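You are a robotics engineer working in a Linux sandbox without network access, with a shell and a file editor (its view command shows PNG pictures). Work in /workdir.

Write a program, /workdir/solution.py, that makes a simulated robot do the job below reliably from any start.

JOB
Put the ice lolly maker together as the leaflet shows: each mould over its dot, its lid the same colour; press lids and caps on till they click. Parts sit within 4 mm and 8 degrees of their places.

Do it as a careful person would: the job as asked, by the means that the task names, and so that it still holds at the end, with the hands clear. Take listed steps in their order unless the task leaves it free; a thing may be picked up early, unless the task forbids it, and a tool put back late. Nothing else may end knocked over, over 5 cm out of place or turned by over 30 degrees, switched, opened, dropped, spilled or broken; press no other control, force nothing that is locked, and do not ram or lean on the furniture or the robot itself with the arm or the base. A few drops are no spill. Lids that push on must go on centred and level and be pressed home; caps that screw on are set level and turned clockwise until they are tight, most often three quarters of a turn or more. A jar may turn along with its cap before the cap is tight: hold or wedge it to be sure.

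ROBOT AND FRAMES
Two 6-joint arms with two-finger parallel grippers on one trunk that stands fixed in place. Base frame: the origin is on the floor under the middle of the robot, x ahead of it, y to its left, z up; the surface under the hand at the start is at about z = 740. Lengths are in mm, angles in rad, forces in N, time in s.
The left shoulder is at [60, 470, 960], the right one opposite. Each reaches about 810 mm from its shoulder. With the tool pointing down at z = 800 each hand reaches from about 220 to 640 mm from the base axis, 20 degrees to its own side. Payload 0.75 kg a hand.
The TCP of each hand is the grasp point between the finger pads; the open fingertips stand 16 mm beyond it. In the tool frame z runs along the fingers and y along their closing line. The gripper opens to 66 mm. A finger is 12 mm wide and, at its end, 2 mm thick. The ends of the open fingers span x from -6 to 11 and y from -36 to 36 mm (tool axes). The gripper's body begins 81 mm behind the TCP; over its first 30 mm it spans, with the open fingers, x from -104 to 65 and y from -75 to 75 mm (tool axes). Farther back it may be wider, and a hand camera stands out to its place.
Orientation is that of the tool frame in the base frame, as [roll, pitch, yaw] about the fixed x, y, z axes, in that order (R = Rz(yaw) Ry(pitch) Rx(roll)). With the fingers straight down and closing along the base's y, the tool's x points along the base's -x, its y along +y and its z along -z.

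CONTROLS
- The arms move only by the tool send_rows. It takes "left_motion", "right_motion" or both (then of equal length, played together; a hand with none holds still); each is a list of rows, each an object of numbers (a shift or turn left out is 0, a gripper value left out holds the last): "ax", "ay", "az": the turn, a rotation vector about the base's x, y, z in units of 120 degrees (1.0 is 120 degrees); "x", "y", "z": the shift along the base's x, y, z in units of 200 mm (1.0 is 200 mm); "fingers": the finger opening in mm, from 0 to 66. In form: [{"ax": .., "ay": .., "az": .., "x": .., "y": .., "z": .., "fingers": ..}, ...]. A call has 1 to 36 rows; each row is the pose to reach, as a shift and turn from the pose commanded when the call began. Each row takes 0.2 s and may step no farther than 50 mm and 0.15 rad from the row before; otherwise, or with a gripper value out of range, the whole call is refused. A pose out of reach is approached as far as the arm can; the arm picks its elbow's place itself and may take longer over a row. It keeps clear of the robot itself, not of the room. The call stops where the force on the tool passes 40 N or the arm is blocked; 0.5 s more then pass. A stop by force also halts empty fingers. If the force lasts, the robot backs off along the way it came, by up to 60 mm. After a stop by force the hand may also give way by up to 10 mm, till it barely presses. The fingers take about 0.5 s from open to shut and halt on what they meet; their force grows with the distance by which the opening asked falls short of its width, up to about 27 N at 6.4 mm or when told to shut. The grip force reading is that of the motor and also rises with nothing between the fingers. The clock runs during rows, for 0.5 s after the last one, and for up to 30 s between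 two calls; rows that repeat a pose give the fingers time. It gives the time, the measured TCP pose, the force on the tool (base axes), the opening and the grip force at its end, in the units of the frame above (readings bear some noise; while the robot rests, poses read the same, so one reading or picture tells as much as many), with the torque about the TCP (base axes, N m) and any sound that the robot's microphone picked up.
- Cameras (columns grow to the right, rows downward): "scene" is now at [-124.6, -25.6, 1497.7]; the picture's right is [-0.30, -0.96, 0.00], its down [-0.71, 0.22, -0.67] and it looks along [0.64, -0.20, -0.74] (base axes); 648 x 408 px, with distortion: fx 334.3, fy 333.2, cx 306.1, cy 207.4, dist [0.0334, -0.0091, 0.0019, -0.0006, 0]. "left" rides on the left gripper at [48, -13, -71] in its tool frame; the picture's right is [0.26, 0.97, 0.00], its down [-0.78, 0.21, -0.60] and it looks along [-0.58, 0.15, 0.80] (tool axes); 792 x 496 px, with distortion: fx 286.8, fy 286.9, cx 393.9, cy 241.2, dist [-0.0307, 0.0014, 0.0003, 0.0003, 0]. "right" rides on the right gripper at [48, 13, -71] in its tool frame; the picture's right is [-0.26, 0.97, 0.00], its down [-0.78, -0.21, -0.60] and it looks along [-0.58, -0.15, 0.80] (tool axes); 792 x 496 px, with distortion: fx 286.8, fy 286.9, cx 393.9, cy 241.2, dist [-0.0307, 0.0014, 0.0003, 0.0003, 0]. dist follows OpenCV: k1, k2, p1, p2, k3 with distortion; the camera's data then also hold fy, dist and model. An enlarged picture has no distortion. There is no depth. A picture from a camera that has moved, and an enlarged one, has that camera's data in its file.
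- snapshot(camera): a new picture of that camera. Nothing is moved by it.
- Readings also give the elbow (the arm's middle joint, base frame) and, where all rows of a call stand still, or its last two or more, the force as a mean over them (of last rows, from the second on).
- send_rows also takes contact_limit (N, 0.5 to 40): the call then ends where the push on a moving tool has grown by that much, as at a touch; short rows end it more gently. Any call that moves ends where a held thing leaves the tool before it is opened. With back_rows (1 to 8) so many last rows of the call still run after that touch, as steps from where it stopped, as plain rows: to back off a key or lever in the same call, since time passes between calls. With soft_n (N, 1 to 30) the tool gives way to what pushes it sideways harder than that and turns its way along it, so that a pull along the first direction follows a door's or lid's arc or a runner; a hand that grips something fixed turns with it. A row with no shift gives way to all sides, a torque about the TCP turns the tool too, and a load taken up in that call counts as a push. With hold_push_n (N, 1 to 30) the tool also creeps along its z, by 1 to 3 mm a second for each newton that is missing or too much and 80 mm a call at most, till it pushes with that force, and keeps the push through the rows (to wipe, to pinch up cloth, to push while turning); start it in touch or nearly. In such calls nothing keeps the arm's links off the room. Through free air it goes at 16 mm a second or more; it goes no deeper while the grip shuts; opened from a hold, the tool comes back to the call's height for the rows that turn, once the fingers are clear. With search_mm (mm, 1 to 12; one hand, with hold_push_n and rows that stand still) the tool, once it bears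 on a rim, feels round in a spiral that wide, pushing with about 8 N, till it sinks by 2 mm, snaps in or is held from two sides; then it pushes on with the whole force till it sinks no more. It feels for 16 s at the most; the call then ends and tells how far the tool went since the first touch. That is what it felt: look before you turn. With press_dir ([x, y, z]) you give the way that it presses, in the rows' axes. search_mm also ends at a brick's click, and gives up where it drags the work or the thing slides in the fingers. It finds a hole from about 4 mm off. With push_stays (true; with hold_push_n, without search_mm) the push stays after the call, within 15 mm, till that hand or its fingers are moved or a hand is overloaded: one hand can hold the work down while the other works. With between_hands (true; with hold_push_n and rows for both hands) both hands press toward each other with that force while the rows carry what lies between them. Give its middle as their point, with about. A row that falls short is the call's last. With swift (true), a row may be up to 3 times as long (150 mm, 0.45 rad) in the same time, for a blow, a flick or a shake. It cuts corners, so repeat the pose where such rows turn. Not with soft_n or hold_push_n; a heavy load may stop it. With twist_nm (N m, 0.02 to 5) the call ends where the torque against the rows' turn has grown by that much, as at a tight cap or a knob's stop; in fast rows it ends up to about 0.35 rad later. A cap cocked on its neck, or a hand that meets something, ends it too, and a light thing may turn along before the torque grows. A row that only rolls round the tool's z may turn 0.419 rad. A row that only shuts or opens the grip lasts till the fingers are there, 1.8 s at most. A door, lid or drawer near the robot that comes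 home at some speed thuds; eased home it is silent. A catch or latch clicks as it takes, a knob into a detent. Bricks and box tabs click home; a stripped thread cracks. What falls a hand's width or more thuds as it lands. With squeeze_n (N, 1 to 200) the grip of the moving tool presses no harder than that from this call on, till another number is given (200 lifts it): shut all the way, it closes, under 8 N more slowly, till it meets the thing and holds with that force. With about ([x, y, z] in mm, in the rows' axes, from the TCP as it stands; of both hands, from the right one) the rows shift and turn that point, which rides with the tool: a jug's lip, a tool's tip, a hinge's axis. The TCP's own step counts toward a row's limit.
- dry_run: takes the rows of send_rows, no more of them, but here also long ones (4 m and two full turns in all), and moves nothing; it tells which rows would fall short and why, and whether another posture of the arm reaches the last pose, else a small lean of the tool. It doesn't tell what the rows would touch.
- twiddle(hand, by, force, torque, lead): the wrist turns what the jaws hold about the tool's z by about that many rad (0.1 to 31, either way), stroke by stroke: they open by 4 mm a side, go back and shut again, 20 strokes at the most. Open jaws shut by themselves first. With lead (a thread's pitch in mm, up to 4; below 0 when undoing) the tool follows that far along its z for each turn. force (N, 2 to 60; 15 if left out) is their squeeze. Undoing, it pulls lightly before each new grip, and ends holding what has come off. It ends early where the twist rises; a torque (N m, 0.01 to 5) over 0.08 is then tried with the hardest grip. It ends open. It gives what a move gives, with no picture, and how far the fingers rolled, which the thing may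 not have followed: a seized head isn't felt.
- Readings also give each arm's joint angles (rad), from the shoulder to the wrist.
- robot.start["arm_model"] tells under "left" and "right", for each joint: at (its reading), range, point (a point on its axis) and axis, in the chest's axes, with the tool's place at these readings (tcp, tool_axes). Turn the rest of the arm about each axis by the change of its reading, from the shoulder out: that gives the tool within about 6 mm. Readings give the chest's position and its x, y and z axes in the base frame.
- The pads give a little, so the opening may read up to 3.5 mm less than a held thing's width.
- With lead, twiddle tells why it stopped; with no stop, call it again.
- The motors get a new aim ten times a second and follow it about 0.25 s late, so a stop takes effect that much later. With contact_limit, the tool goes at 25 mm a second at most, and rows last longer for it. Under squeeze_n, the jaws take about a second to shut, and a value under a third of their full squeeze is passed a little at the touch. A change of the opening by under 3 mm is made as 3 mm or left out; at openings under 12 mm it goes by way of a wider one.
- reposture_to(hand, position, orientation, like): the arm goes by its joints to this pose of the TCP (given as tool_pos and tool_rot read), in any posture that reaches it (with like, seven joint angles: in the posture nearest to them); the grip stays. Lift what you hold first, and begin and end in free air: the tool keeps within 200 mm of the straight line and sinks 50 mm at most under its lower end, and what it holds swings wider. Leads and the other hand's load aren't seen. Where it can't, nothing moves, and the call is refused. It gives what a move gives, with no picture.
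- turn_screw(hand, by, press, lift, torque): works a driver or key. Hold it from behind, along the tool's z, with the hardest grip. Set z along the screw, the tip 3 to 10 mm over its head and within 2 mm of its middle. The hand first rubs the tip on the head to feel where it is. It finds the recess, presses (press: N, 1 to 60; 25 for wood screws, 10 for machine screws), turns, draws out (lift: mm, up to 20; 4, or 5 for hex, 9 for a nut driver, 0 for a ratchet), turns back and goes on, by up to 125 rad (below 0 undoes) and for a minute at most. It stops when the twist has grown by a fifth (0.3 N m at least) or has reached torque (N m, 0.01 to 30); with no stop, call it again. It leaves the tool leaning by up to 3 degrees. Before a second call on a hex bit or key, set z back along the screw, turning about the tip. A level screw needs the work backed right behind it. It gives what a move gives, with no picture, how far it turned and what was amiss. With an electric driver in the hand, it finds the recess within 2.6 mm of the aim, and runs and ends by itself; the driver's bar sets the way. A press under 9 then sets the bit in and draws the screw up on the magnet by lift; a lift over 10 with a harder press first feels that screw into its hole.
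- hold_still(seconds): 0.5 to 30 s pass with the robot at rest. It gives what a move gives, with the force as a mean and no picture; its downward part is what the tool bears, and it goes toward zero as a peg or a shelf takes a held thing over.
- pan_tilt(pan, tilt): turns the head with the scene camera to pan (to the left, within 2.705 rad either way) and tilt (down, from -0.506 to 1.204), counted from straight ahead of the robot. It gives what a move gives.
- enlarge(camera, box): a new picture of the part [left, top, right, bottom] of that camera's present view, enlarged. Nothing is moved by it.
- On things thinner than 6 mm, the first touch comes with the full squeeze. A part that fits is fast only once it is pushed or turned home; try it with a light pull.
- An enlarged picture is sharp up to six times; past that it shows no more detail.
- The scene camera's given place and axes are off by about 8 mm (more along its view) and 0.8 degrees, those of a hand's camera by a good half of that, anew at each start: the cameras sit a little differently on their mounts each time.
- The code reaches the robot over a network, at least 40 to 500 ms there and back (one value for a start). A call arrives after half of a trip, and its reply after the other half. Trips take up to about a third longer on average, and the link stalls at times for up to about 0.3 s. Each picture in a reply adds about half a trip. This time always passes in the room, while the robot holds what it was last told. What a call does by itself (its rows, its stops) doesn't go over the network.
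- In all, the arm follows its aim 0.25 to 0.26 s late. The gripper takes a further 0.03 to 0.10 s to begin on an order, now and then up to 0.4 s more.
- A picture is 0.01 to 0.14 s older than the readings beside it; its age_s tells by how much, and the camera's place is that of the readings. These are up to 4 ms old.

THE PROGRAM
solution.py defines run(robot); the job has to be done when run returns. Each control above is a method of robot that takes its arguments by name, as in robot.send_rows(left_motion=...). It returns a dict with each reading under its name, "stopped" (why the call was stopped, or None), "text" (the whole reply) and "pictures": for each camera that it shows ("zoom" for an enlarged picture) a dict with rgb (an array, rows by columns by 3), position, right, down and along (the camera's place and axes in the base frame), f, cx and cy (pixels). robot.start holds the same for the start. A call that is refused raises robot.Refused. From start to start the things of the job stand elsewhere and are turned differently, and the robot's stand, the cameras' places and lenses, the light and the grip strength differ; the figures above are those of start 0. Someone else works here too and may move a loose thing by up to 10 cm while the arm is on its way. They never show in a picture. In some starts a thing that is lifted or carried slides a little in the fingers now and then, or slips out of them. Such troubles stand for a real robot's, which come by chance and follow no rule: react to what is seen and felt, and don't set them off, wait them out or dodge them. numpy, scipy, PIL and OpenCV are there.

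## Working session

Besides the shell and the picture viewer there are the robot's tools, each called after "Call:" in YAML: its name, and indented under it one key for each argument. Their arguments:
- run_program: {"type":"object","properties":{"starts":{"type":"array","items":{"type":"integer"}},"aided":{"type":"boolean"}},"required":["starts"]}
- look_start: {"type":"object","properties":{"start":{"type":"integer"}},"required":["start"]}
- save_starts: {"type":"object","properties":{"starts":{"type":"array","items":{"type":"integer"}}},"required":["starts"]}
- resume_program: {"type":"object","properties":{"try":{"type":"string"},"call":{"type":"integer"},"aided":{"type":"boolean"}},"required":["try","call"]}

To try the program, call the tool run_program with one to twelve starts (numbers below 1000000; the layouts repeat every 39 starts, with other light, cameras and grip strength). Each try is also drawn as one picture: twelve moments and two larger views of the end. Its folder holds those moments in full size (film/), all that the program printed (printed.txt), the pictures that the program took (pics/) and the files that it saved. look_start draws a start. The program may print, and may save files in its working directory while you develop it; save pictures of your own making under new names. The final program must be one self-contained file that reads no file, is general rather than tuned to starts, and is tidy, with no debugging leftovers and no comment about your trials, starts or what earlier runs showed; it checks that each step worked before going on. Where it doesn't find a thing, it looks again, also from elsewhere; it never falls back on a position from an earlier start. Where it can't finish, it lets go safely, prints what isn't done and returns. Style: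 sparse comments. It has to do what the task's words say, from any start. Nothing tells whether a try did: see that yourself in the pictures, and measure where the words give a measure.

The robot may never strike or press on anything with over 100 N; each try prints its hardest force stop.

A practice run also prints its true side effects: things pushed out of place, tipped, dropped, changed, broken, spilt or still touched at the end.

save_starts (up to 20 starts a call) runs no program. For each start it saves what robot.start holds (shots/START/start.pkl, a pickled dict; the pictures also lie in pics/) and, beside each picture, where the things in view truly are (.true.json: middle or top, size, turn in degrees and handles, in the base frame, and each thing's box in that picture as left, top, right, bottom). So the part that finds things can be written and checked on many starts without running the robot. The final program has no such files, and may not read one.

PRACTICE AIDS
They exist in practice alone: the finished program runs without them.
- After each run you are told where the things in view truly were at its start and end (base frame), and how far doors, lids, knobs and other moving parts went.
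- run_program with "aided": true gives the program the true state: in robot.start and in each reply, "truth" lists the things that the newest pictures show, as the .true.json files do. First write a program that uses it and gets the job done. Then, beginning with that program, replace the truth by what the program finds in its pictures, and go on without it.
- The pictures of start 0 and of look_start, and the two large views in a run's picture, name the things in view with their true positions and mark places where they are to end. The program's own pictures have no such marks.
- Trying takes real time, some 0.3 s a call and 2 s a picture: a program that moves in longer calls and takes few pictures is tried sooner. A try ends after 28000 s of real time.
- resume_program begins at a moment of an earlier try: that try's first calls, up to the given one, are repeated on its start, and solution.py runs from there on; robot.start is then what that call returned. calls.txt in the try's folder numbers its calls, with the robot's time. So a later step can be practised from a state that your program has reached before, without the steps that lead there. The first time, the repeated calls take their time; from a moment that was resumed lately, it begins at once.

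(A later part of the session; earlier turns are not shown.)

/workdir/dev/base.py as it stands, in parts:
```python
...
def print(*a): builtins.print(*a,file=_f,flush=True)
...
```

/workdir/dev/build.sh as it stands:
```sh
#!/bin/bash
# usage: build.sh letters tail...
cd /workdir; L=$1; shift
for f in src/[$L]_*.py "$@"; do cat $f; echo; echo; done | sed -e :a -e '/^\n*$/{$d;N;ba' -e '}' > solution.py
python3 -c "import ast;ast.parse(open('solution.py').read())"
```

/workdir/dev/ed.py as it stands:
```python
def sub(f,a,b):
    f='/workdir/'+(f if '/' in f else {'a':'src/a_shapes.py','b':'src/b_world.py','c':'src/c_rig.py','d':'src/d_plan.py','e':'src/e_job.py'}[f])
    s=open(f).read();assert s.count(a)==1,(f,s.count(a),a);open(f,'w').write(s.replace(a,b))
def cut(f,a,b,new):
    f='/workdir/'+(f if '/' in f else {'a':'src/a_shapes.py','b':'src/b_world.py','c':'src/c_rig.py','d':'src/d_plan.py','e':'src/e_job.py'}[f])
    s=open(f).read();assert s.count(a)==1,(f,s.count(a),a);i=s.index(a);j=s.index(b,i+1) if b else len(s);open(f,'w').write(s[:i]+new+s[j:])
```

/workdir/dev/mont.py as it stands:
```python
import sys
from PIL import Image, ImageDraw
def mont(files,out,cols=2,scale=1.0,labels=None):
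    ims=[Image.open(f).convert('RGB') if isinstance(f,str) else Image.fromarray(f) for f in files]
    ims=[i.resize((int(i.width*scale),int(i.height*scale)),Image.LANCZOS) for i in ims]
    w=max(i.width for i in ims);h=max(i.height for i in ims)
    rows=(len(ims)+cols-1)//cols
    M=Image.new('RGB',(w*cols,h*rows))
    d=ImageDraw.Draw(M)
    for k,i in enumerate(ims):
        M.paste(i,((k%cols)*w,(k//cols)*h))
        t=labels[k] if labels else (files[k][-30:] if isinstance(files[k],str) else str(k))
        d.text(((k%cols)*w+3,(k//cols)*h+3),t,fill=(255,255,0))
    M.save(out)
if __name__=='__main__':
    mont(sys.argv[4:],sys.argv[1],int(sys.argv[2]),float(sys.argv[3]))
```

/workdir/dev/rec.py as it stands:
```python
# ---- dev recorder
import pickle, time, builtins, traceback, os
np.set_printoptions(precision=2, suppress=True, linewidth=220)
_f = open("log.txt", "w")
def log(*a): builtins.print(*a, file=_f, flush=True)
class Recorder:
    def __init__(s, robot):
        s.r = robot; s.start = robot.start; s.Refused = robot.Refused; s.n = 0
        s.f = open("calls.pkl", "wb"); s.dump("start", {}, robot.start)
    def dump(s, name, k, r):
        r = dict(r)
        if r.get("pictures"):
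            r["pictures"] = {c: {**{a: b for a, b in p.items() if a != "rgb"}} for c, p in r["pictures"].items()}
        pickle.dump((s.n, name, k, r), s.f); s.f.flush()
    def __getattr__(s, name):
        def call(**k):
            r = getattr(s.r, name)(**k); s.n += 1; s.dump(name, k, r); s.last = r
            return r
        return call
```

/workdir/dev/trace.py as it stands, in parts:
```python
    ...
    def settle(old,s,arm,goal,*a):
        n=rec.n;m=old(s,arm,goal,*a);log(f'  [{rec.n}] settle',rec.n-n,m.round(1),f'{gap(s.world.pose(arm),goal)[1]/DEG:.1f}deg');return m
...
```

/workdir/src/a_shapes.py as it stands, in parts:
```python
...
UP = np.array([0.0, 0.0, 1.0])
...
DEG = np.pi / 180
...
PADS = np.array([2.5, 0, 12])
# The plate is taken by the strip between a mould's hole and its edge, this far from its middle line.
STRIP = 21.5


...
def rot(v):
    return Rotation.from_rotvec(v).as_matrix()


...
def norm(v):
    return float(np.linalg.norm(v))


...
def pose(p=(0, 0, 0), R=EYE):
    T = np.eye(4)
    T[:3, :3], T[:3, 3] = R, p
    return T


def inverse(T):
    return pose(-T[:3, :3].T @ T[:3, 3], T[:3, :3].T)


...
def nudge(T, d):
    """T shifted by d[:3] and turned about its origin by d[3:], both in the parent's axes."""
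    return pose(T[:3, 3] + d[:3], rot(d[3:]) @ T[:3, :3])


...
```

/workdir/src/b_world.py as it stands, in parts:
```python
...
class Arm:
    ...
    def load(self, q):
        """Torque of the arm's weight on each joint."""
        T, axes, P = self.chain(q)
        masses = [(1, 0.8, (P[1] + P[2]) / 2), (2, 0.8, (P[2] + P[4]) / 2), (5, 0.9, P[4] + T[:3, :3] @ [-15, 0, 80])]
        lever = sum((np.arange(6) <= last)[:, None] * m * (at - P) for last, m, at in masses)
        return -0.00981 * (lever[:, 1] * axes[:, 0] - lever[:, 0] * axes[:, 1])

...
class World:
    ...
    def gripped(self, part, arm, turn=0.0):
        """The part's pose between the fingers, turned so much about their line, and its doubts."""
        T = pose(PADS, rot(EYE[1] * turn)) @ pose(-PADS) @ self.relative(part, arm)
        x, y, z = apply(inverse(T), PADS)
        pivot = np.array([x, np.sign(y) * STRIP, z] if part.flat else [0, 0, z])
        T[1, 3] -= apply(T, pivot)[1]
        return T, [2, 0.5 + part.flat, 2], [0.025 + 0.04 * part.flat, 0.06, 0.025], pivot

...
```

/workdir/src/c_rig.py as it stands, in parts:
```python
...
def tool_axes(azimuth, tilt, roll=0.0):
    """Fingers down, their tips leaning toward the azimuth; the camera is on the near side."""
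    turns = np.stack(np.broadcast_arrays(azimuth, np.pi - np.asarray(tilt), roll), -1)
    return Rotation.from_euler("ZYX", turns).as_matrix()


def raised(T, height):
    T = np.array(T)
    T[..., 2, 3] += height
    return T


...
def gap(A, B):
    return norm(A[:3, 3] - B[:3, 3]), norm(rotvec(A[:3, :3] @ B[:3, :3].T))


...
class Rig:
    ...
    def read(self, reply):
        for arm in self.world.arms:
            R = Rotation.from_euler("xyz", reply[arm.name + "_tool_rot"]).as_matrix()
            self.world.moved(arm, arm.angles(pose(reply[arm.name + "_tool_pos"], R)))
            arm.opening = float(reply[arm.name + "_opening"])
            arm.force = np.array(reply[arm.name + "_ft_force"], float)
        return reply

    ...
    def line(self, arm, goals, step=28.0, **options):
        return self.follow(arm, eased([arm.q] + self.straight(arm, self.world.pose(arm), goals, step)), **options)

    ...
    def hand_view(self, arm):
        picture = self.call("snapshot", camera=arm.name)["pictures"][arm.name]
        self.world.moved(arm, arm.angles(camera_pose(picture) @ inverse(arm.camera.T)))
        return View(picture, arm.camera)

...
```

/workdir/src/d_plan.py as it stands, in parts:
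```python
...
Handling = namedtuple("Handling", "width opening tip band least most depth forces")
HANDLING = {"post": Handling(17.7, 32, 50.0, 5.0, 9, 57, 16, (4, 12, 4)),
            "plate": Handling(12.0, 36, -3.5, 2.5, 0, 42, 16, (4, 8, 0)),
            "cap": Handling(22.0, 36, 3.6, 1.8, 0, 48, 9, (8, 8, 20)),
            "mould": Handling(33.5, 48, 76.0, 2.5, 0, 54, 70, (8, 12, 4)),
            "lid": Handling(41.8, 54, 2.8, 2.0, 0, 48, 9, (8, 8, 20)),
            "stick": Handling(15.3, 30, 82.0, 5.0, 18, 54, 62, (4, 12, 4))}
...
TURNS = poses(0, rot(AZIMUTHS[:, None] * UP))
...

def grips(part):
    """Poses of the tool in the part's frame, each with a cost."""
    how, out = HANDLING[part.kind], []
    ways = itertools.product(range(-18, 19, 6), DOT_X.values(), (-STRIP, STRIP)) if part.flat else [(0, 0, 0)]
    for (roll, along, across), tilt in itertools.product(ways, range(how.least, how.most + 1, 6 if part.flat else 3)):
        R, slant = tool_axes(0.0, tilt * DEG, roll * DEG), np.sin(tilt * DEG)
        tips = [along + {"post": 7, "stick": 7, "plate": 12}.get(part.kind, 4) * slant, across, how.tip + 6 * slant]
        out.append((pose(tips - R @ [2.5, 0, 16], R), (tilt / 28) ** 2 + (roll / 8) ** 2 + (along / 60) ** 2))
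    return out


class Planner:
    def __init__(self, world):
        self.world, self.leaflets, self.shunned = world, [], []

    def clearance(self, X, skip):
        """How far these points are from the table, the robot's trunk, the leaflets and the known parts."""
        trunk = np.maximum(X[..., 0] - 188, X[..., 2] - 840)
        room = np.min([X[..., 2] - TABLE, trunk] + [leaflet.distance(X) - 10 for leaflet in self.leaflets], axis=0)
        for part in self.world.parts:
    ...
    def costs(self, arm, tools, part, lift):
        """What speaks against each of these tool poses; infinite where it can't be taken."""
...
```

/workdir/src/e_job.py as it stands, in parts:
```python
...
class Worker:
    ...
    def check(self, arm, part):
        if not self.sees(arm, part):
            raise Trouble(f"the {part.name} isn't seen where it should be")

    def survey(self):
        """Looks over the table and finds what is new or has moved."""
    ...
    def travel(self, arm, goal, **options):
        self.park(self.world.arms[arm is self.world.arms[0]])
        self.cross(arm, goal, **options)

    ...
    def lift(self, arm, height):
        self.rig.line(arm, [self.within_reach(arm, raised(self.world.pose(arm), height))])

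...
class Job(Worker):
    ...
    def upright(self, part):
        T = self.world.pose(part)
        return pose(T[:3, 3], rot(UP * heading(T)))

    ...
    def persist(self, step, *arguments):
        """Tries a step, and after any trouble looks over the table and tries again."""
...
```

View /workdir/v/a.png

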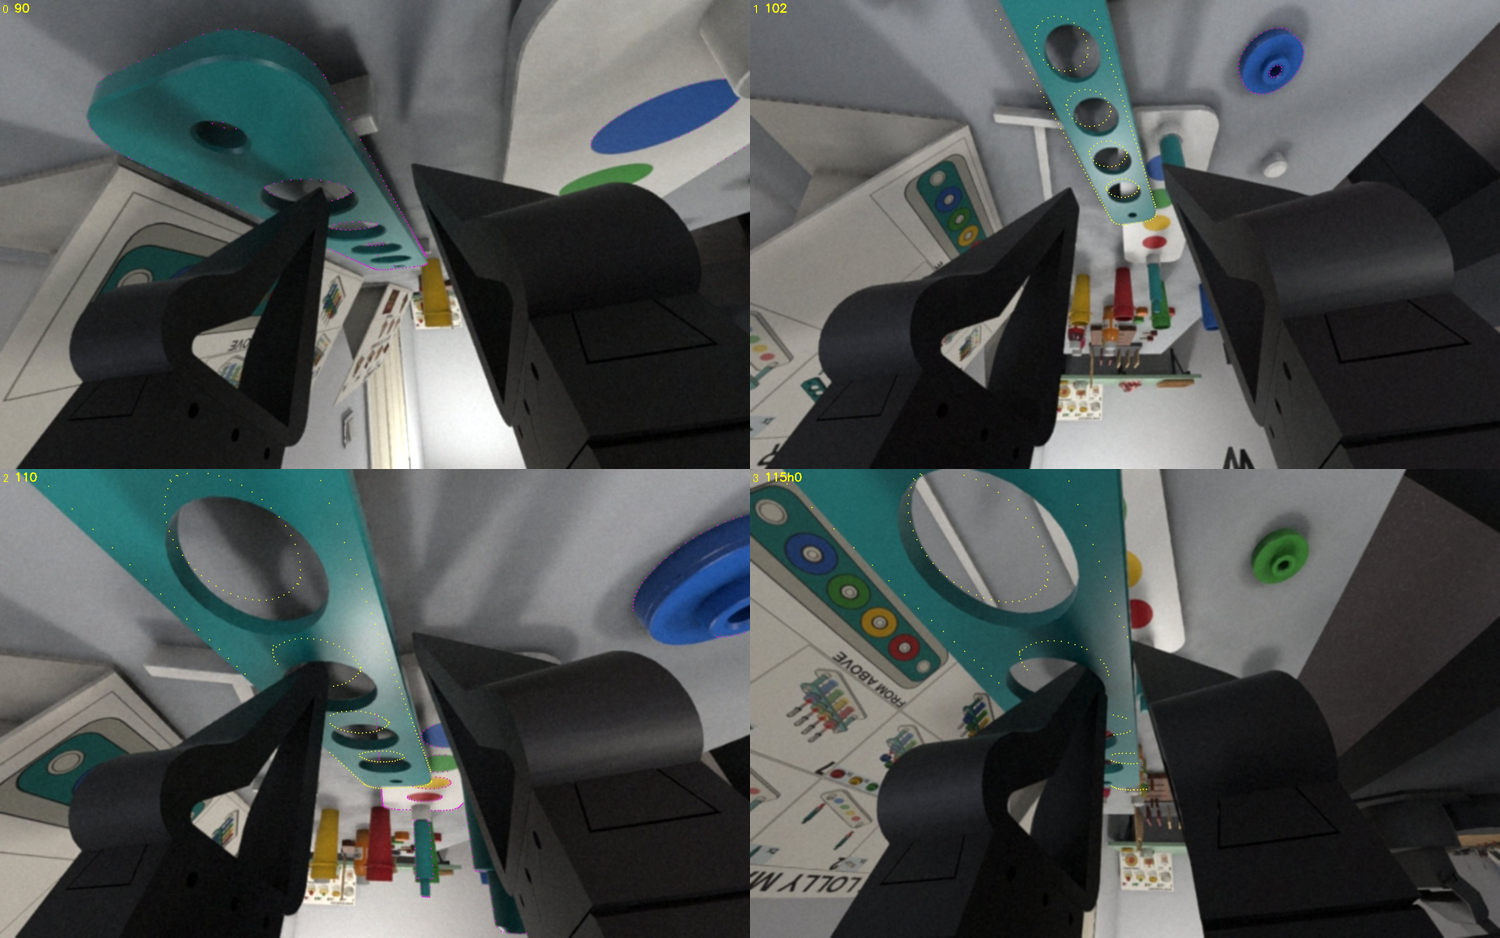

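```bash
cd /workdir; grep -m1 -A12 "plate at" runs/015_start12/log.txt | cut -c1-200; echo; grep -m1 -A22 "plate at" runs/016_start12/log.txt | cut -c1-200; cd dev; python3 - <<'E'
from common import *
for run in sorted(glob.glob('/workdir/runs/01[3-7]_*')):
    L=open(run+'/log.txt').read().split('\n')
    i=[k for k,l in enumerate(L) if '] plate at' in l]
    if not i: continue
    h=[l for l in L[i[0]:] if 'plate' in l and ('HELD' in l or 'look held' in l)][:4]
    rel=[l for l in L[i[0]:] if 'release' in l][:1]
    print(run[14:],L[i[0]].split('.] ')[2][:28],'|',[' '.join(x.split()[-4:-2]) for x in h],rel[0].split('opening')[1] if rel else '')
E
cat short.py
```

```text
[109] plate at [630.  27.] -> base [0. 0.] right cost 13.3 az80 tilt43 cpu 1.2 real 226
  [111] look right plate=0.95/d0.8 | 
  [113] look right plate=0.91/d0.9 | 
  [113] settle 0 [-1.2 -1.   5.7] 0.5deg
  [117] settle 4 [-0.7  0.3 -2.3] 0.8deg
  [118] look right plate=0.64/d0.5 | 
[120] TROUBLE the fingers didn't close on the plate
  [128] look head stick=0.89/d0.1 stick=0.86/d0.2 stick=0.84/d0.1 stick=0.78/d0.2 | 
[128] plate at [630.  28.] -> base [0. 0.] right cost 14.4 az78 tilt43 cpu 1.1 real 253
  [130] look right plate=0.94/d0.4 | 
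  [132] look right plate=0.90/d0.6 | 
  [132] settle 0 [-0.5 -0.9  3.8] 0.4deg
  [137] settle 5 [-1.  -0.7  0.9] 1.0deg

[80] plate at [630.  21.] -> base [0. 0.] left cost 8.7 az-88 tilt27 cpu 1.5 real 161
  [83] look left plate=0.85/d1.9 | 
  [85] look left plate=0.93/d0.1 | 
  [86] settle 1 [-1.   1.8  1.1] 0.5deg
  [87] settle 1 [0.4 0.9 2.3] 1.1deg
  [88] look left plate=0.91/d0.3 | 
[90] TROUBLE the fingers didn't close on the plate
  [98] look head stick=0.81/d0.2 stick=0.89/d0.2 stick=0.81/d0.1 stick=0.75/d0.1 | 
[98] plate at [635.  22.] -> base [0. 0.] right cost 11.5 az80 tilt35 cpu 1.5 real 187
  [100] look right plate=0.85/d1.0 | 
  [102] look right plate=0.93/d0.9 | 
  [102] settle 0 [-1.3 -1.9 -0.9] 0.3deg
  [104] settle 2 [ 0.2 -0.7  0.4] 0.4deg
  [105] look right plate=0.97/d0.5 | 
  [109] look right base=1.00/d1.0 post=-X/d1.1 post=0.83/d1.0 | 
  [109] HELD plate True [0.94] d5.4 6.2deg lean 7.0
  [111] look right base=1.00/d0.4 post=-X/d0.4 post=-X/d0.5 | 
  [112] look head base=0.95/d0.1 post=0.94/d0.1 post=0.97/d0.1 | 
  [112] look held plate True [0.97 0.98] d0.1 0.2deg lean 0.4
  [115] settle 3 [-0.3  0.7  0.5] 0.3deg
  [122] sink p0:15.7(0,-0)F3 p0:11.1(-0,-0)F4 p0:7.3(-0,1)F3 p0:2.4(-1,0)F2 p0:0.4(1,-1)F3 p0:0.3(1,-1)F3 p4:-2.4(0,-1)F4
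  [124] look right base=0.97/d0.4 post=-X/d0.3 post=-X/d0.4 | 
  [124] HELD plate True [0.95] d3.2 5.0deg lean 4.5
013_start1 right cost 1.9 az90 tilt18 c | ['d0.9 0.2deg', 'd0.0 0.0deg', 'd0.2 0.3deg']  55.4 span 55.4
013_start2 left cost 8.4 az-84 tilt31 c | ['d12.5 6.8deg', 'd0.4 0.3deg', 'd0.5 0.1deg']  55.5 span 56.0
013_start3 right cost 3.7 az91 tilt19 c | ['d0.6 0.1deg', 'd0.2 0.1deg', 'd3.3 3.7deg', 'd0.2 0.1deg']  55.6 span 55.6
013_start4 right cost 1.2 az88 tilt12 c | ['d0.5 0.3deg', 'd0.1 0.1deg', 'd0.3 0.2deg']  55.4 span 55.4
015_start11 right cost 1.7 az87 tilt18 c | ['d1.0 0.1deg', 'd0.1 0.3deg', 'd0.0 0.3deg']  55.5 span 55.5
015_start12 right cost 13.3 az80 tilt43  | [] 
015_start16 right cost 11.3 az85 tilt27  | ['d4.6 2.6deg', 'd1.4 0.8deg', 'd1.4 0.7deg']  56.0 span 56.0
015_start17 right cost 4.0 az95 tilt25 c | ['d0.7 0.3deg', 'd0.1 0.1deg', 'd0.5 0.6deg', 'd4.7 4.3deg']  55.5 span 55.8
015_start18 left cost 10.7 az-76 tilt38  | ['d2.4 0.5deg', 'd0.7 0.6deg', 'd0.0 0.0deg', 'd0.5 0.0deg']  55.8 span 55.8
015_start5 right cost 0.7 az81 tilt12 c | ['d1.2 0.2deg', 'd0.0 0.2deg', 'd0.0 0.1deg']  55.4 span 55.4
015_start6 right cost 8.9 az87 tilt31 c | ['d2.6 0.3deg', 'd0.4 0.3deg', 'd0.0 0.0deg', 'd0.6 0.4deg']  55.7 span 55.7
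015_start7 left cost 5.7 az-79 tilt24 c | ['d1.0 0.4deg', 'd0.1 0.0deg', 'd0.6 0.4deg', 'd0.6 0.4deg']  55.3 span 55.3
016_start12 left cost 8.7 az-88 tilt27 c | ['d5.4 6.2deg', 'd0.1 0.2deg', 'd3.2 5.0deg', 'd0.5 0.6deg']  10.4 span 11.5
016_start16 right cost 8.1 az86 tilt36 c | ['d5.2 0.3deg', 'd2.4 2.6deg', 'd0.2 0.1deg', 'd0.3 0.6deg']  11.2 span 11.8
016_start18 right cost 6.6 az93 tilt22 c | ['d1.8 1.8deg', 'd0.1 0.1deg', 'd1.7 3.9deg', 'd0.3 0.3deg']  10.8 span 11.5
017_start10 right cost 2.0 az83 tilt25 c | ['d2.2 1.3deg', 'd0.4 0.3deg', 'd0.3 0.4deg']  9.9 span 10.1
017_start13 left cost 5.1 az-87 tilt19 c | ['d2.0 2.1deg', 'd0.1 0.1deg', 'd0.5 0.7deg']  9.7 span 10.0
017_start14 right cost 6.3 az71 tilt32 c | ['d4.4 5.4deg', 'd0.0 0.0deg', 'd0.2 0.3deg']  9.6 span 9.6
017_start15 right cost 1.3 az87 tilt18 c | ['d2.0 0.2deg', 'd0.1 0.0deg', 'd3.5 5.9deg', 'd0.2 0.2deg']  9.2 span 9.5
017_start19 right cost 2.9 az85 tilt25 c | ['d2.0 0.8deg', 'd0.2 0.1deg', 'd0.2 0.4deg']  10.4 span 10.5
017_start45 right cost 5.9 az84 tilt32 c | ['d4.6 7.9deg', 'd0.1 0.1deg', 'd0.2 0.2deg']  9.1 span 9.9
017_start51 right cost 9.9 az79 tilt43 c | ['d0.8 0.8deg', 'd0.2 0.0deg', 'd6.4 9.4deg', 'd0.1 0.2deg']  11.9 span 12.9
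017_start55 right cost 8.1 az86 tilt36 c | ['d0.0 0.0deg', 'd0.0 0.0deg', 'd0.0 0.0deg', 'd0.0 0.0deg'] 
017_start8 left cost 3.7 az-91 tilt30 c | ['d3.5 1.7deg', 'd0.2 0.1deg', 'd0.3 0.2deg']  10.3 span 10.4
017_start9 left cost 2.9 az-88 tilt25 c | ['d3.6 0.8deg', 'd0.1 0.0deg', 'd0.1 0.4deg']  10.1 span 10.2
_init=Job.__init__
def _short(s,robot):
    _init(s,robot);s.stages=s.stages[:NST];s.seats=[x for st in s.stages for x in st]
Job.__init__=_short
NST=2
```

```bash
cd /workdir; grep -E "TROUBLE|plate at|!!|search" runs/015_start12/log.txt | cut -c1-160 | head -20; grep -E "TROUBLE|!!" runs/01[3-7]*/log.txt | grep -v "start55\|start19\|015_start12" | cut -c6-170 | head -40; echo; grep -hE "HELD" runs/01[357]*/log.txt | grep -v plate | awk '{print $3,$4}' | sort | uniq -c; python3 - <<'E'
import json,glob
t=json.load(open(glob.glob('/workdir/shots/0/pics/*scene.true.json')[0]))
print(str(t)[:900])
E
```

```text
  [10] search red mould[371, -4] yellow mould[650, 207] green mould[528, 177] blue mould[362, 220] base[488, -30] plate[632, 18] rack[561, -253] red lid[418, -3
[109] plate at [630.  27.] -> base [0. 0.] right cost 13.3 az80 tilt43 cpu 1.2 real 226
[120] TROUBLE the fingers didn't close on the plate
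[128] plate at [630.  28.] -> base [0. 0.] right cost 14.4 az78 tilt43 cpu 1.1 real 253
[140] TROUBLE the fingers didn't close on the plate
[148] plate at [630.  30.] -> base [0. 0.] right cost 15.9 az78 tilt38 cpu 1.2 real 283
  [159] !! stopped in row 5 (right hand): the held thing left the tool; the commanded pose is now the measured one None ['stopped in row 5 (right hand): the hel
[159] TROUBLE the plate slipped out of the fingers
  [166] search plate MISSING
  [166] search plate MISSING
  [168] search plate MISSING
  [170] search plate MISSING
  [172] search plate MISSING
  [174] search plate MISSING
  [177] search plate MISSING
  [179] search plate MISSING
  [181] search plate MISSING
  [183] search plate MISSING
[183] TROUBLE the plate isn't found
  [190] search plate MISSING
013_start1/log.txt:  [130] !! None None ["right hand out of reach, approached as far as the arm can: row 1 (row 1: the arm would meet the robot's body; short by 17.0
013_start1/log.txt:  [131] !! None None ["right hand out of reach, approached as far as the arm can: row 1 (row 1: the arm would meet the robot's body; short by 20.0
013_start1/log.txt:  [132] !! None None ["right hand out of reach, approached as far as the arm can: row 1 (row 1: the arm would meet the robot's body; short by 19.0
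013_start1/log.txt:  [133] !! None None ["right hand out of reach, approached as far as the arm can: row 1 (row 1: the arm would meet the robot's body; short by 19.0
013_start1/log.txt:  [134] !! None None ["right hand out of reach, approached as far as the arm can: row 1 (row 1: the arm would meet the robot's body; short by 20.0
013_start1/log.txt:[134] TROUBLE the fingers don't get round the cap
013_start1/log.txt:  [145] !! None None ["right hand out of reach, approached as far as the arm can: row 14 (row 14: the arm would meet the robot's body; short by 5.
013_start1/log.txt:  [147] !! None None ["right hand out of reach, approached as far as the arm can: row 1 (row 1: the arm would meet the robot's body; short by 18.0
013_start1/log.txt:  [148] !! None None ["right hand out of reach, approached as far as the arm can: row 1 (row 1: the arm would meet the robot's body; short by 18.0
013_start1/log.txt:  [149] !! None None ["right hand out of reach, approached as far as the arm can: row 1 (row 1: the arm would meet the robot's body; short by 16.0
013_start1/log.txt:  [150] !! None None ["right hand out of reach, approached as far as the arm can: row 1 (row 1: the arm would meet the robot's body; short by 16.0
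013_start1/log.txt:  [151] !! None None ["right hand out of reach, approached as far as the arm can: row 1 (row 1: the arm would meet the robot's body; short by 16.0
013_start1/log.txt:  [152] !! None None ["right hand out of reach, approached as far as the arm can: row 1 (row 1: the arm would meet the robot's body; short by 16.0
013_start1/log.txt:  [153] !! None None ["right hand out of reach, approached as far as the arm can: row 1 (row 1: the arm would meet the robot's body; short by 16.0
013_start1/log.txt:[153] TROUBLE the fingers don't get round the cap
013_start1/log.txt:  [166] !! None None ["right hand out of reach, approached as far as the arm can: row 1 (row 1: the arm would meet the robot's body; short by 18.0
013_start1/log.txt:  [167] !! None None ["right hand out of reach, approached as far as the arm can: row 1 (row 1: the arm would meet the robot's body; short by 21.0
013_start1/log.txt:  [168] !! None None ["right hand out of reach, approached as far as the arm can: row 1 (row 1: the arm would meet the robot's body; short by 20.0
013_start1/log.txt:  [169] !! None None ["right hand out of reach, approached as far as the arm can: row 1 (row 1: the arm would meet the robot's body; short by 21.0
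013_start1/log.txt:  [170] !! None None ["right hand out of reach, approached as far as the arm can: row 1 (row 1: the arm would meet the robot's body; short by 20.0
013_start1/log.txt:[170] TROUBLE the fingers don't get round the cap
015_start16/log.txt:[90] TROUBLE the fingers don't get round the plate
015_start16/log.txt:[108] TROUBLE the fingers don't get round the plate
015_start16/log.txt:[126] TROUBLE the fingers don't get round the plate
015_start16/log.txt:  [351] !! None thud, thud, thud ['heard: thud, thud, thud']
015_start16/log.txt:[354] TROUBLE the blue mould isn't seen where it was put
015_start16/log.txt:[378] TROUBLE the blue mould isn't found
015_start16/log.txt:[402] TROUBLE the blue mould isn't found
015_start16/log.txt:[426] TROUBLE the blue mould isn't found
015_start16/log.txt:[450] TROUBLE the blue mould isn't found
015_start16/log.txt:[474] TROUBLE the blue mould isn't found
015_start16/log.txt:[498] TROUBLE the blue mould isn't found
015_start18/log.txt:[115] TROUBLE the fingers don't get round the plate
015_start18/log.txt:[133] TROUBLE the fingers don't get round the plate
015_start18/log.txt:[151] TROUBLE the fingers didn't close on the plate
015_start5/log.txt:[400] TROUBLE the blue lid isn't seen where it should be
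015_start6/log.txt:[91] TROUBLE the fingers don't get round the plate
015_start6/log.txt:[109] TROUBLE the fingers don't get round the plate
015_start6/log.txt:  [322] !! None thud ['heard: thud']
015_start6/log.txt:[325] TROUBLE the blue mould isn't seen where it was put

      9 blue mould
      1 cap True
     14 green mould
      5 post False
     25 post True
      1 red lid
      7 red mould
     59 stick True
      9 yellow mould
{'time_s': 0.0, 'things': [{'name': 'lolly stand base', 'centre': [404.0, -16.0, 754.0], 'size': [270.0, 90.0, 28.0], 'yaw': -83.0, 'tilt': 0, 'foot_top_z': [740.0, 768.0], 'box': [186, 233, 292, 292]}, {'name': 'mould plate', 'centre': [536.0, -10.0, 757.0], 'size': [266.0, 56.0, 7.0], 'yaw': -85.0, 'tilt': 0, 'foot_top_z': [754.0, 761.0], 'box': [181, 203, 275, 243]}, {'name': 'stand post', 'centre': [445.0, -245.0, 793.0], 'size': [18.0, 18.0, 88.0], 'yaw': -97.0, 'tilt': 0, 'foot_top_z': [749.0, 837.0], 'box': [314, 207, 321, 227]}, {'name': 'stand post', 'centre': [495.0, -251.0, 793.0], 'size': [18.0, 18.0, 88.0], 'yaw': -97.0, 'tilt': 0, 'foot_top_z': [749.0, 837.0], 'box': [311, 197, 318, 214]}, {'name': 'red lolly mould', 'centre': [439.0, 203.0, 784.0], 'size': [41.0, 41.0, 88.0], 'yaw': -131.0, 'tilt': 0, 'foot_top_z': [740.0, 828.0], 'box': [133, 248, 159, 277]}, {'name': 'lo
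```

```bash
cd /workdir; cat > dev/x_plate.py <<'E'
def plate_grip(kind,tilt,roll,along,tip):
    R=tool_axes(0.0,tilt*DEG,roll*DEG);s=np.sin(tilt*DEG)
    if kind=='web':
        Z=rot(UP*np.pi/2);R=Z@R
        return pose(np.array([along,0,tip+6*s])+Z@[12*s,0,0]-R@[2.5,0,16],R)
    across={'side':0,'strip':STRIP}[kind]
    return pose(np.array([along+12*s,across,tip+6*s])-R@[2.5,0,16],R)
def truth(job,arm):
    r=job.rig.robot.last
    for t in (r.get('truth') or {}).get('things',[]) if isinstance(r.get('truth'),dict) else r.get('truth') or []:
        if t['name']=='mould plate': return t['centre'],t['yaw'],t['tilt']
def assemble(s):
    w=s.world;s.persist(s.prepare);p=w.plate;arm=w.arms[1];home=s.upright(p)
    for kind,tilt,roll,along,tip in TESTS:
        try:
            HANDLING['plate']=HANDLING['plate']._replace(width={'side':55.5,'strip':12,'web':20}[kind],opening={'side':66,'strip':36,'web':44}[kind],tip=tip)
            T=s.upright(p);best=None
            for turn in TURNS[[0,18]]:
                for sr in (1,-1):
                  for sa in (1,-1):
                    for sc in ((1,-1) if kind=='strip' else (1,)):
                        global STRIP
                        STRIP=21.5*sc;tool=T@turn@plate_grip(kind,tilt,roll*sr,along*sa,tip);STRIP=21.5
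                        d=norm(tool[:3,3]-200*tool[:3,2]-arm.shoulder)
                        if best is None or d<best[0]: best=d,tool
            tool=best[1];log('TEST',kind,tilt,roll,along,tip,'cost',s.planner.costs(arm,tool[None],p,35))
            grip=inverse(T)@tool;how=HANDLING['plate'];rig=s.rig
            s.travel(arm,raised(tool,60),fingers=how.opening);s.check(arm,p)
            s.travel(arm,raised(s.upright(p)@grip,20));s.check(arm,p)
            s.settle(arm,raised(s.upright(p)@grip,p.height-tip+4),PADS,2.5,8,2)
            miss=s.settle(arm,s.upright(p)@grip,PADS,1.3,2.5,5)
            s.check(arm,p);a=truth(s,arm);at=w.pose(arm)
            rig.grip(arm,0);o1=arm.opening;rig.hand_view(arm);b=truth(s,arm)
            s.lift(arm,32);o2=arm.opening;s.lift(arm,100);up=w.pose(arm)
            rig.line(arm,[nudge(up,np.r_[-110,0,0,0,0,0]),up]);rig.hand_view(arm);c=truth(s,arm)
            log('  RESULT',miss.round(1),o1,o2,arm.opening,a,b,c,f'hand turned {gap(w.pose(arm),at)[1]/DEG:.1f}')
            back=home@inverse(s.upright(p))@at
            rig.line(arm,[raised(back,20)]);s.settle(arm,raised(back,8),PADS,1.3,3,3);s.settle(arm,raised(back,1),PADS,1.3,2,3)
            rig.grip(arm,how.opening);s.lift(arm,40);p.known=False;s.survey()
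            if not p.known: break
        except Trouble as e: log('  failed',e);s.survey()
Job.assemble=assemble
TESTS=[('side',30,0,48,-3.5),('web',20,0,0,-3.5),('web',30,0,48,-3.5),('web',40,0,48,-3.5),('web',30,10,48,-3.5),('web',30,0,48,-0.5),('strip',30,0,72,-3.5),('strip',30,0,72,-6.5),('strip',30,12,72,-6.5),('strip',30,12,72,-3.5),('strip',36,18,72,-1.5)]
E
dev/build.sh abcde dev/rec.py dev/x_plate.py dev/trace.py
```

```text
(no output)
```

Call:
run_program:
  starts: [0,5]
  aided: true

```text
start 0: the program ran to its end; ended at 591 s after 326 calls; force stops 0; side effects: none; picture: runs/018_start0/film.png
truly, at the start (base frame, mm): lolly stand base middle [404.0, -16.0, 754.0], turned -83.0 degrees; mould plate middle [536.0, -10.0, 757.0], turned -85.0 degrees; stand post middle [445.0, -245.0, 793.0], turned -97.0 degrees; stand post middle [495.0, -251.0, 793.0], turned -97.0 degrees; red lolly mould middle [439.0, 203.0, 784.0], turned -131.0 degrees; lolly stick middle [439.0, -289.0, 795.0], turned -97.0 degrees; yellow lolly mould middle [298.0, 44.0, 784.0], turned 167.0 degrees; lolly stick middle [434.0, -334.0, 795.0], turned -97.0 degrees; green lolly mould middle [512.0, 207.0, 784.0], turned 94.0 degrees; lolly stick middle [489.0, -296.0, 795.0], turned -97.0 degrees; blue lolly mould middle [307.0, 220.0, 784.0], turned -66.0 degrees; lolly stick middle [483.0, -340.0, 795.0], turned -97.0 degrees; post cap middle [307.0, -62.0, 748.0], turned -80.0 degrees; post cap middle [258.0, 150.0, 748.0], turned -128.0 degrees; red mould lid middle [278.0, -342.0, 750.0], turned -144.0 degrees; yellow mould lid middle [595.0, -358.0, 750.0], turned 102.0 degrees
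truly, at the end (base frame, mm): lolly stand base middle [404.0, -16.0, 754.0], turned -83.0 degrees; mould plate middle [552.0, -10.0, 757.0], turned -96.0 degrees; stand post middle [445.0, -245.0, 793.0], turned -97.0 degrees; stand post middle [495.0, -251.0, 793.0], turned -97.0 degrees; red lolly mould middle [439.0, 203.0, 784.0], turned -131.0 degrees; lolly stick middle [439.0, -289.0, 795.0], turned -97.0 degrees; yellow lolly mould middle [298.0, 44.0, 784.0], turned 167.0 degrees; lolly stick middle [434.0, -334.0, 795.0], turned -97.0 degrees; green lolly mould middle [512.0, 207.0, 784.0], turned 94.0 degrees; lolly stick middle [489.0, -296.0, 795.0], turned -97.0 degrees; blue lolly mould middle [307.0, 220.0, 784.0], turned -66.0 degrees; lolly stick middle [483.0, -340.0, 795.0], turned -97.0 degrees; post cap middle [307.0, -62.0, 748.0], turned -80.0 degrees; post cap middle [258.0, 150.0, 748.0], turned -128.0 degrees; red mould lid middle [278.0, -342.0, 750.0], turned -144.0 degrees; yellow mould lid middle [595.0, -358.0, 750.0], turned 102.0 degrees
Not done: post on the base, post on the base, plate on the base, cap on the plate, cap on the plate, red mould on the plate, yellow mould on the plate, green mould on the plate, blue mould on the plate, red lid on the red mould, yellow lid on the yellow mould, green lid on the green mould, blue lid on the blue mould, stick on the red lid, stick on the yellow lid, stick on the green lid, stick on the blue lid

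start 5: the program ran to its end; ended at 541 s after 323 calls; force stops 0; side effects: none; picture: runs/018_start5/film.png
truly, at the start (base frame, mm): lolly stand base middle [427.0, -113.0, 754.0], turned -90.0 degrees; mould plate middle [549.0, -149.0, 757.0], turned -99.0 degrees; stand post middle [409.0, -346.0, 793.0], turned -65.0 degrees; stand post middle [455.0, -325.0, 793.0], turned -65.0 degrees; red lolly mould middle [291.0, 40.0, 784.0], turned 114.0 degrees; lolly stick middle [428.0, -387.0, 795.0], turned -65.0 degrees; yellow lolly mould middle [553.0, 67.0, 784.0], turned -66.0 degrees; lolly stick middle [447.0, -428.0, 795.0], turned -65.0 degrees; green lolly mould middle [616.0, 231.0, 784.0], turned -94.0 degrees; lolly stick middle [474.0, -366.0, 795.0], turned -65.0 degrees; blue lolly mould middle [413.0, 80.0, 784.0], turned 133.0 degrees; lolly stick middle [493.0, -407.0, 795.0], turned -65.0 degrees; post cap middle [334.0, -53.0, 748.0], turned -45.0 degrees; post cap middle [352.0, 103.0, 748.0], turned 109.0 degrees; red mould lid middle [299.0, -412.0, 750.0], turned -146.0 degrees; yellow mould lid middle [615.0, -428.0, 750.0], turned 111.0 degrees
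truly, at the end (base frame, mm): lolly stand base middle [427.0, -113.0, 754.0], turned -90.0 degrees; mould plate middle [564.0, -156.0, 757.0], turned -110.0 degrees; stand post middle [409.0, -346.0, 793.0], turned -65.0 degrees; stand post middle [455.0, -325.0, 793.0], turned -65.0 degrees; red lolly mould middle [291.0, 40.0, 784.0], turned 114.0 degrees; lolly stick middle [428.0, -387.0, 795.0], turned -65.0 degrees; yellow lolly mould middle [553.0, 67.0, 784.0], turned -66.0 degrees; lolly stick middle [447.0, -428.0, 795.0], turned -65.0 degrees; green lolly mould middle [616.0, 231.0, 784.0], turned -94.0 degrees; lolly stick middle [474.0, -366.0, 795.0], turned -65.0 degrees; blue lolly mould middle [413.0, 80.0, 784.0], turned 133.0 degrees; lolly stick middle [493.0, -407.0, 795.0], turned -65.0 degrees; post cap middle [334.0, -53.0, 748.0], turned -45.0 degrees; post cap middle [352.0, 103.0, 748.0], turned 109.0 degrees; red mould lid middle [299.0, -412.0, 750.0], turned -146.0 degrees; yellow mould lid middle [615.0, -428.0, 750.0], turned 111.0 degrees
Not done: post on the base, post on the base, plate on the base, cap on the plate, cap on the plate, red mould on the plate, yellow mould on the plate, green mould on the plate, blue mould on the plate, red lid on the red mould, yellow lid on the yellow mould, green lid on the green mould, blue lid on the blue mould, stick on the red lid, stick on the yellow lid, stick on the green lid, stick on the blue lid
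```

```bash
cd /workdir; for s in 0 5; do grep -E "TEST|RESULT|failed|!!|Error" runs/018_start$s/log.txt | cut -c1-200; done
```

```text
TEST side 30 0 48 -3.5 cost [2.61]
  RESULT [ 0.2  0.1 -2.4] 55.5 55.5 55.5 ([536.0, -10.0, 757.0], -85.0, 0) ([534.0, -10.0, 759.0], -84.0, 0) ([531.0, -11.0, 882.0], -84.0, 4) hand turned 1.5
TEST web 20 0 0 -3.5 cost [inf]
  [56] !! None None ['right hand out of reach, approached as far as the arm can: row 1 (row 1: joint 2 at its end (1 is at the shoulder); short by 5.0 mm and 0.0 rad)']
  [57] !! None None ['right hand out of reach, approached as far as the arm can: row 1 (row 1: joint 2 at its end (1 is at the shoulder); short by 9.0 mm and 0.0 rad)']
  RESULT [ -9.  -11.2   6.1] 11.4 11.4 11.4 ([538.0, -7.0, 757.0], -85.0, 0) ([533.0, -18.0, 757.0], -84.0, 0) ([521.0, -31.0, 890.0], -85.0, 3) hand turned 0.6
TEST web 30 0 48 -3.5 cost [0.44]
  RESULT [1.  0.  0.4] 12.9 12.7 12.7 ([532.0, -20.0, 757.0], -85.0, 0) ([536.0, -20.0, 758.0], -84.0, 0) ([539.0, -18.0, 885.0], -85.0, 0) hand turned 0.9
TEST web 40 0 48 -3.5 cost [0.58]
  RESULT [-0.6  0.4 -1.7] 13.7 13.5 13.5 ([541.0, -8.0, 757.0], -85.0, 0) ([544.0, -6.0, 759.0], -84.0, 2) ([552.0, -5.0, 889.0], -85.0, 2) hand turned 0.1
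TEST web 30 10 48 -3.5 cost [0.37]
  RESULT [-0.3 -0.6 -1.6] 13.1 13.1 12.9 ([541.0, -8.0, 757.0], -84.0, 0) ([540.0, -8.0, 760.0], -80.0, 5) ([547.0, -3.0, 894.0], -81.0, 6) hand turned 0.8
TEST web 30 0 48 -0.5 cost [0.69]
  RESULT [-0.3  0.1 -1. ] 11.8 11.8 11.6 ([544.0, -17.0, 757.0], -84.0, 0) ([547.0, -16.0, 758.0], -84.0, 0) ([553.0, -13.0, 889.0], -84.0, 1) hand turned 0.7
TEST strip 30 0 72 -3.5 cost [0.9]
  [200] !! stopped in row 4 (right hand): the held thing left the tool; the commanded pose is now the measured one None ['stopped in row 4 (right hand): the held thing left the tool; the commanded pos
  RESULT [ 0.3 -1.2  1.1] 9.9 0.0 0.0 ([540.0, -8.0, 757.0], -84.0, 0) ([541.0, -4.0, 758.0], -82.0, 0) ([538.0, -6.0, 757.0], -82.0, 0) hand turned 1.0
TEST strip 30 0 72 -6.5 cost [1.21]
  RESULT [-0.3 -0.5  0.3] 10.8 10.6 10.6 ([539.0, -4.0, 757.0], -82.0, 0) ([538.0, -2.0, 760.0], -80.0, 1) ([534.0, -4.0, 887.0], -80.0, 1) hand turned 0.7
TEST strip 30 12 72 -6.5 cost [0.29]
  RESULT [-0.8 -0.5 -0.8] 11.6 11.6 11.6 ([535.0, -6.0, 757.0], -83.0, 0) ([535.0, -6.0, 757.0], -83.0, 0) ([539.0, -9.0, 888.0], -84.0, 0) hand turned 0.5
TEST strip 30 12 72 -3.5 cost [0.29]
  RESULT [ 0.3 -0.7 -0.7] 12.0 11.8 11.8 ([537.0, -8.0, 757.0], -86.0, 0) ([539.0, -8.0, 758.0], -86.0, 0) ([540.0, -9.0, 881.0], -87.0, 3) hand turned 1.1
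TEST strip 36 18 72 -1.5 cost [1.14]
  RESULT [-0.7 -0.   0. ] 11.2 9.5 9.3 ([540.0, -8.0, 757.0], -85.0, 0) ([545.0, -8.0, 758.0], -89.0, 1) ([553.0, -13.0, 881.0], -98.0, 13) hand turned 0.9
TEST side 30 0 48 -3.5 cost [0.3]
  RESULT [ 0.   0.8 -1.7] 55.4 55.4 55.4 ([549.0, -149.0, 757.0], -99.0, 0) ([549.0, -149.0, 758.0], -99.0, 0) ([547.0, -150.0, 884.0], -99.0, 1) hand turned 0.8
TEST web 20 0 0 -3.5 cost [0.18]
  RESULT [ 0.6 -0.2  1.2] 11.7 11.7 11.7 ([550.0, -149.0, 757.0], -100.0, 0) ([553.0, -150.0, 757.0], -100.0, 0) ([556.0, -150.0, 880.0], -100.0, 1) hand turned 1.4
TEST web 30 0 48 -3.5 cost [0.39]
  RESULT [-0.5  0.3 -0.2] 13.4 13.0 13.0 ([553.0, -150.0, 757.0], -98.0, 0) ([554.0, -149.0, 758.0], -97.0, 0) ([554.0, -149.0, 883.0], -97.0, 1) hand turned 1.3
TEST web 40 0 48 -3.5 cost [0.96]
  RESULT [ 0.6 -0.3 -0.5] 14.7 14.5 14.5 ([550.0, -149.0, 757.0], -98.0, 0) ([553.0, -149.0, 757.0], -98.0, 0) ([552.0, -150.0, 881.0], -97.0, 1) hand turned 2.2
TEST web 30 10 48 -3.5 cost [1.77]
  RESULT [1.  0.4 0.3] 13.0 12.8 12.8 ([551.0, -149.0, 757.0], -98.0, 0) ([551.0, -148.0, 758.0], -94.0, 0) ([552.0, -147.0, 886.0], -93.0, 0) hand turned 0.8
TEST web 30 0 48 -0.5 cost [0.5]
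  RESULT [-0.1  0.1 -1.2] 11.7 11.4 11.4 ([548.0, -150.0, 757.0], -95.0, 0) ([551.0, -150.0, 758.0], -94.0, 0) ([554.0, -144.0, 886.0], -94.0, 0) hand turned 0.9
TEST strip 30 0 72 -3.5 cost [1.04]
  RESULT [-0.7  0.2 -1.1] 11.2 11.2 11.2 ([552.0, -150.0, 757.0], -99.0, 0) ([546.0, -146.0, 757.0], -93.0, 0) ([542.0, -146.0, 882.0], -92.0, 1) hand turned 1.2
TEST strip 30 0 72 -6.5 cost [0.47]
  RESULT [ 0.7 -0.   0.7] 11.4 11.4 11.4 ([543.0, -146.0, 757.0], -93.0, 0) ([539.0, -143.0, 758.0], -88.0, 0) ([539.0, -144.0, 880.0], -88.0, 1) hand turned 1.3
TEST strip 30 12 72 -6.5 cost [38.29]
  RESULT [1.1 0.7 1.3] 11.7 11.7 11.7 ([546.0, -147.0, 757.0], -95.0, 0) ([546.0, -145.0, 757.0], -94.0, 0) ([547.0, -145.0, 884.0], -94.0, 0) hand turned 0.5
TEST strip 30 12 72 -3.5 cost [33.25]
  RESULT [ 0.2 -0.6 -0.1] 11.7 11.7 11.7 ([551.0, -149.0, 757.0], -99.0, 0) ([551.0, -147.0, 758.0], -98.0, 2) ([549.0, -146.0, 885.0], -98.0, 2) hand turned 0.5
TEST strip 36 18 72 -1.5 cost [38.21]
  RESULT [ 0.8 -0.7 -0.2] 9.9 9.5 9.5 ([550.0, -149.0, 757.0], -99.0, 0) ([561.0, -154.0, 761.0], -107.0, 7) ([565.0, -153.0, 884.0], -110.0, 11) hand turned 0.7
```

```bash
cd /workdir/dev; cat t_choose.py; ls ../shots | tr '\n' ' '; python3 - <<'E'
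from ed import *
sub('a','''# The plate is taken by the strip between a mould's hole and its edge, this far from its middle line.
STRIP = 21.5
''','''# The plate is taken by one of the webs between its holes.
WEBS = np.array([-48.0, 0.0, 48.0])
''')
sub('b','''        pivot = np.array([x, np.sign(y) * STRIP, z] if part.flat else [0, 0, z])
''','''        pivot = np.array([WEBS[np.abs(WEBS - x).argmin()], y, z] if part.flat else [0, 0, z])
''')
sub('d','Handling(12.0, 36, -3.5, 2.5, 0, 42, 16, (4, 8, 0))','Handling(14.4, 44, -3.0, 2.5, 0, 48, 16, (4, 8, 0))')
cut('d','def grips(part):','class Planner','''def grips(part):
    """Poses of the tool in the part's frame, each with a cost."""
    how, out = HANDLING[part.kind], []
    ways = itertools.product((-10, -5, 0, 5, 10), WEBS) if part.flat else [(0, 0)]
    for (roll, across), tilt in itertools.product(ways, range(how.least, how.most + 1, 3)):
        R, slant = tool_axes(0.0, tilt * DEG, roll * DEG), np.sin(tilt * DEG)
        tips = [(7 if part.slender else 4) * slant, across, how.tip + 6 * slant]
        grip = pose(R=rot(UP * np.pi / 2 * part.flat)) @ pose(tips - R @ [2.5, 0, 16], R)
        out.append((grip, (tilt / 28) ** 2 + (roll / 7) ** 2 + (across / 80) ** 2))
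    return out


''')
E
```

```text
import t_plan
from t_plan import *
exec(source('e'),t_plan.__dict__)
J=t_plan.Job
def sim(n,shift):
    def init(s,robot): s.world=build(n);s.planner=Planner(s.world)
    t_plan.Worker.__init__=init;j=J(None);w=j.world
    for p in w.parts:
        if p.known: p.T=nudge(p.T,np.r_[shift,0,0,0,0])
    B=w.base.T;j.table_edge=B[0,3]-205
    L=Leaflet.__new__(Leaflet);L.T=pose([max(w.plate.T[0,3]+60,B[0,3]+175),B[1,3],740]);j.planner.leaflets=[L]
    out=f'{n} ';t0=time.time()
    for st in j.stages:
        out+='| '+st[0].parts[0].kind[:2]+' '
        for s in st:
            p=s.parts[0]
            if not p.known and len(s.parts)==1: w.put(p,s.holder,s.T,1,0);s.part,p.seat=p,s
        while not all(s.part for s in st):
            if not all(p.known for p in st[0].parts): out+='?';break
            try: c,tool,arm,p,seat=j.choose(st)
            except Trouble as e: out+='FAIL ';return out
            out+=f'{arm.name[0]}{azt(tool)}/{c:.0f}'+('T' if not seat.holder else 'o' if p.seat else '')+' '
            p.unseat();w.put(p,seat.holder,seat.T,1,0)
            if seat in j.seats: seat.part,p.seat=p,seat
    return out+f'{time.time()-t0:.0f}s'
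shift=[float(x) for x in sys.argv[1].split(',')]
for n in (map(int,sys.argv[2:]) if sys.argv[2:] else range(20)): print(sim(n,shift),flush=True)
0 1 10 11 12 13 14 15 16 17 18 19 2 3 4 5 6 7 8 9 
```

```bash
cd /workdir/dev; sed 's/for st in j.stages:/for st in j.stages[:2]:/' t_choose.py > t_choose2.py; (python3 t_choose2.py 0,0 > /tmp/a.txt & python3 t_choose2.py 15,0 > /tmp/b.txt; wait); paste /tmp/a.txt <(cut -d'|' -f3 /tmp/b.txt); grep -n "def azt" -A3 t_plan.py
```

```text
0 | po r27/2 r9/0 | pl r27/2 1s	 pl r27/3 1s
1 | po r27/2 r9/0 | pl r18/1 1s	 pl r21/1 1s
2 | po r42/4 r9/0 | pl r36/5 1s	 pl r39/5 1s
3 | po r24/1 r9/0 | pl r24/2 1s	 pl r27/2 1s
4 | po r21/1 r9/0 | pl r9/1 1s	 pl r12/1 1s
5 | po r15/1 r9/0 | pl r6/1 1s	 pl r9/1 1s
6 | po r36/3 r27/2 | pl r30/4 1s	 pl r33/5 1s
7 | po r9/6 l39/4o r12/1 | pl l27/4 2s	 pl l30/5 2s
8 | po r39/3 r9/0 | pl l36/5 1s	 pl l36/6 1s
9 | po r36/3 r9/0 | pl l30/3 1s	 pl l30/3 1s
10 | po r9/4 l27/3o r9/0 | pl r22/2 1s	 pl r24/2 2s
11 | po r21/1 r9/0 | pl r12/1 1s	 pl r15/1 1s
12 | po r39/4 r9/1 | pl l36/6 1s	 pl l40/8 1s
13 | po r9/5 l36/4o r9/0 | pl l30/4 2s	 pl l33/5 2s
14 | po r39/4 r9/0 | pl r34/8 1s	 pl FAIL 
15 | po r30/2 r9/0 | pl r18/1 1s	 pl r21/2 1s
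16 | po r36/3 r12/0 | pl r39/5 1s	 pl r39/7 1s
17 | po r27/2 r9/0 | pl r24/2 1s	 pl r27/2 1s
18 | po r21/1 r9/0 | pl r36/4 1s	 pl r39/4 1s
19 | po r27/2 r9/0 | pl r27/3 1s	 pl r27/3 1s
4:def azt(T):
5-    if T is None: return '-'
6-    z=T[:3,2];y=T[:3,1];return f'{np.arccos(np.clip(-z[2],-1,1))/DEG:.0f}'
7-def load(n):
```

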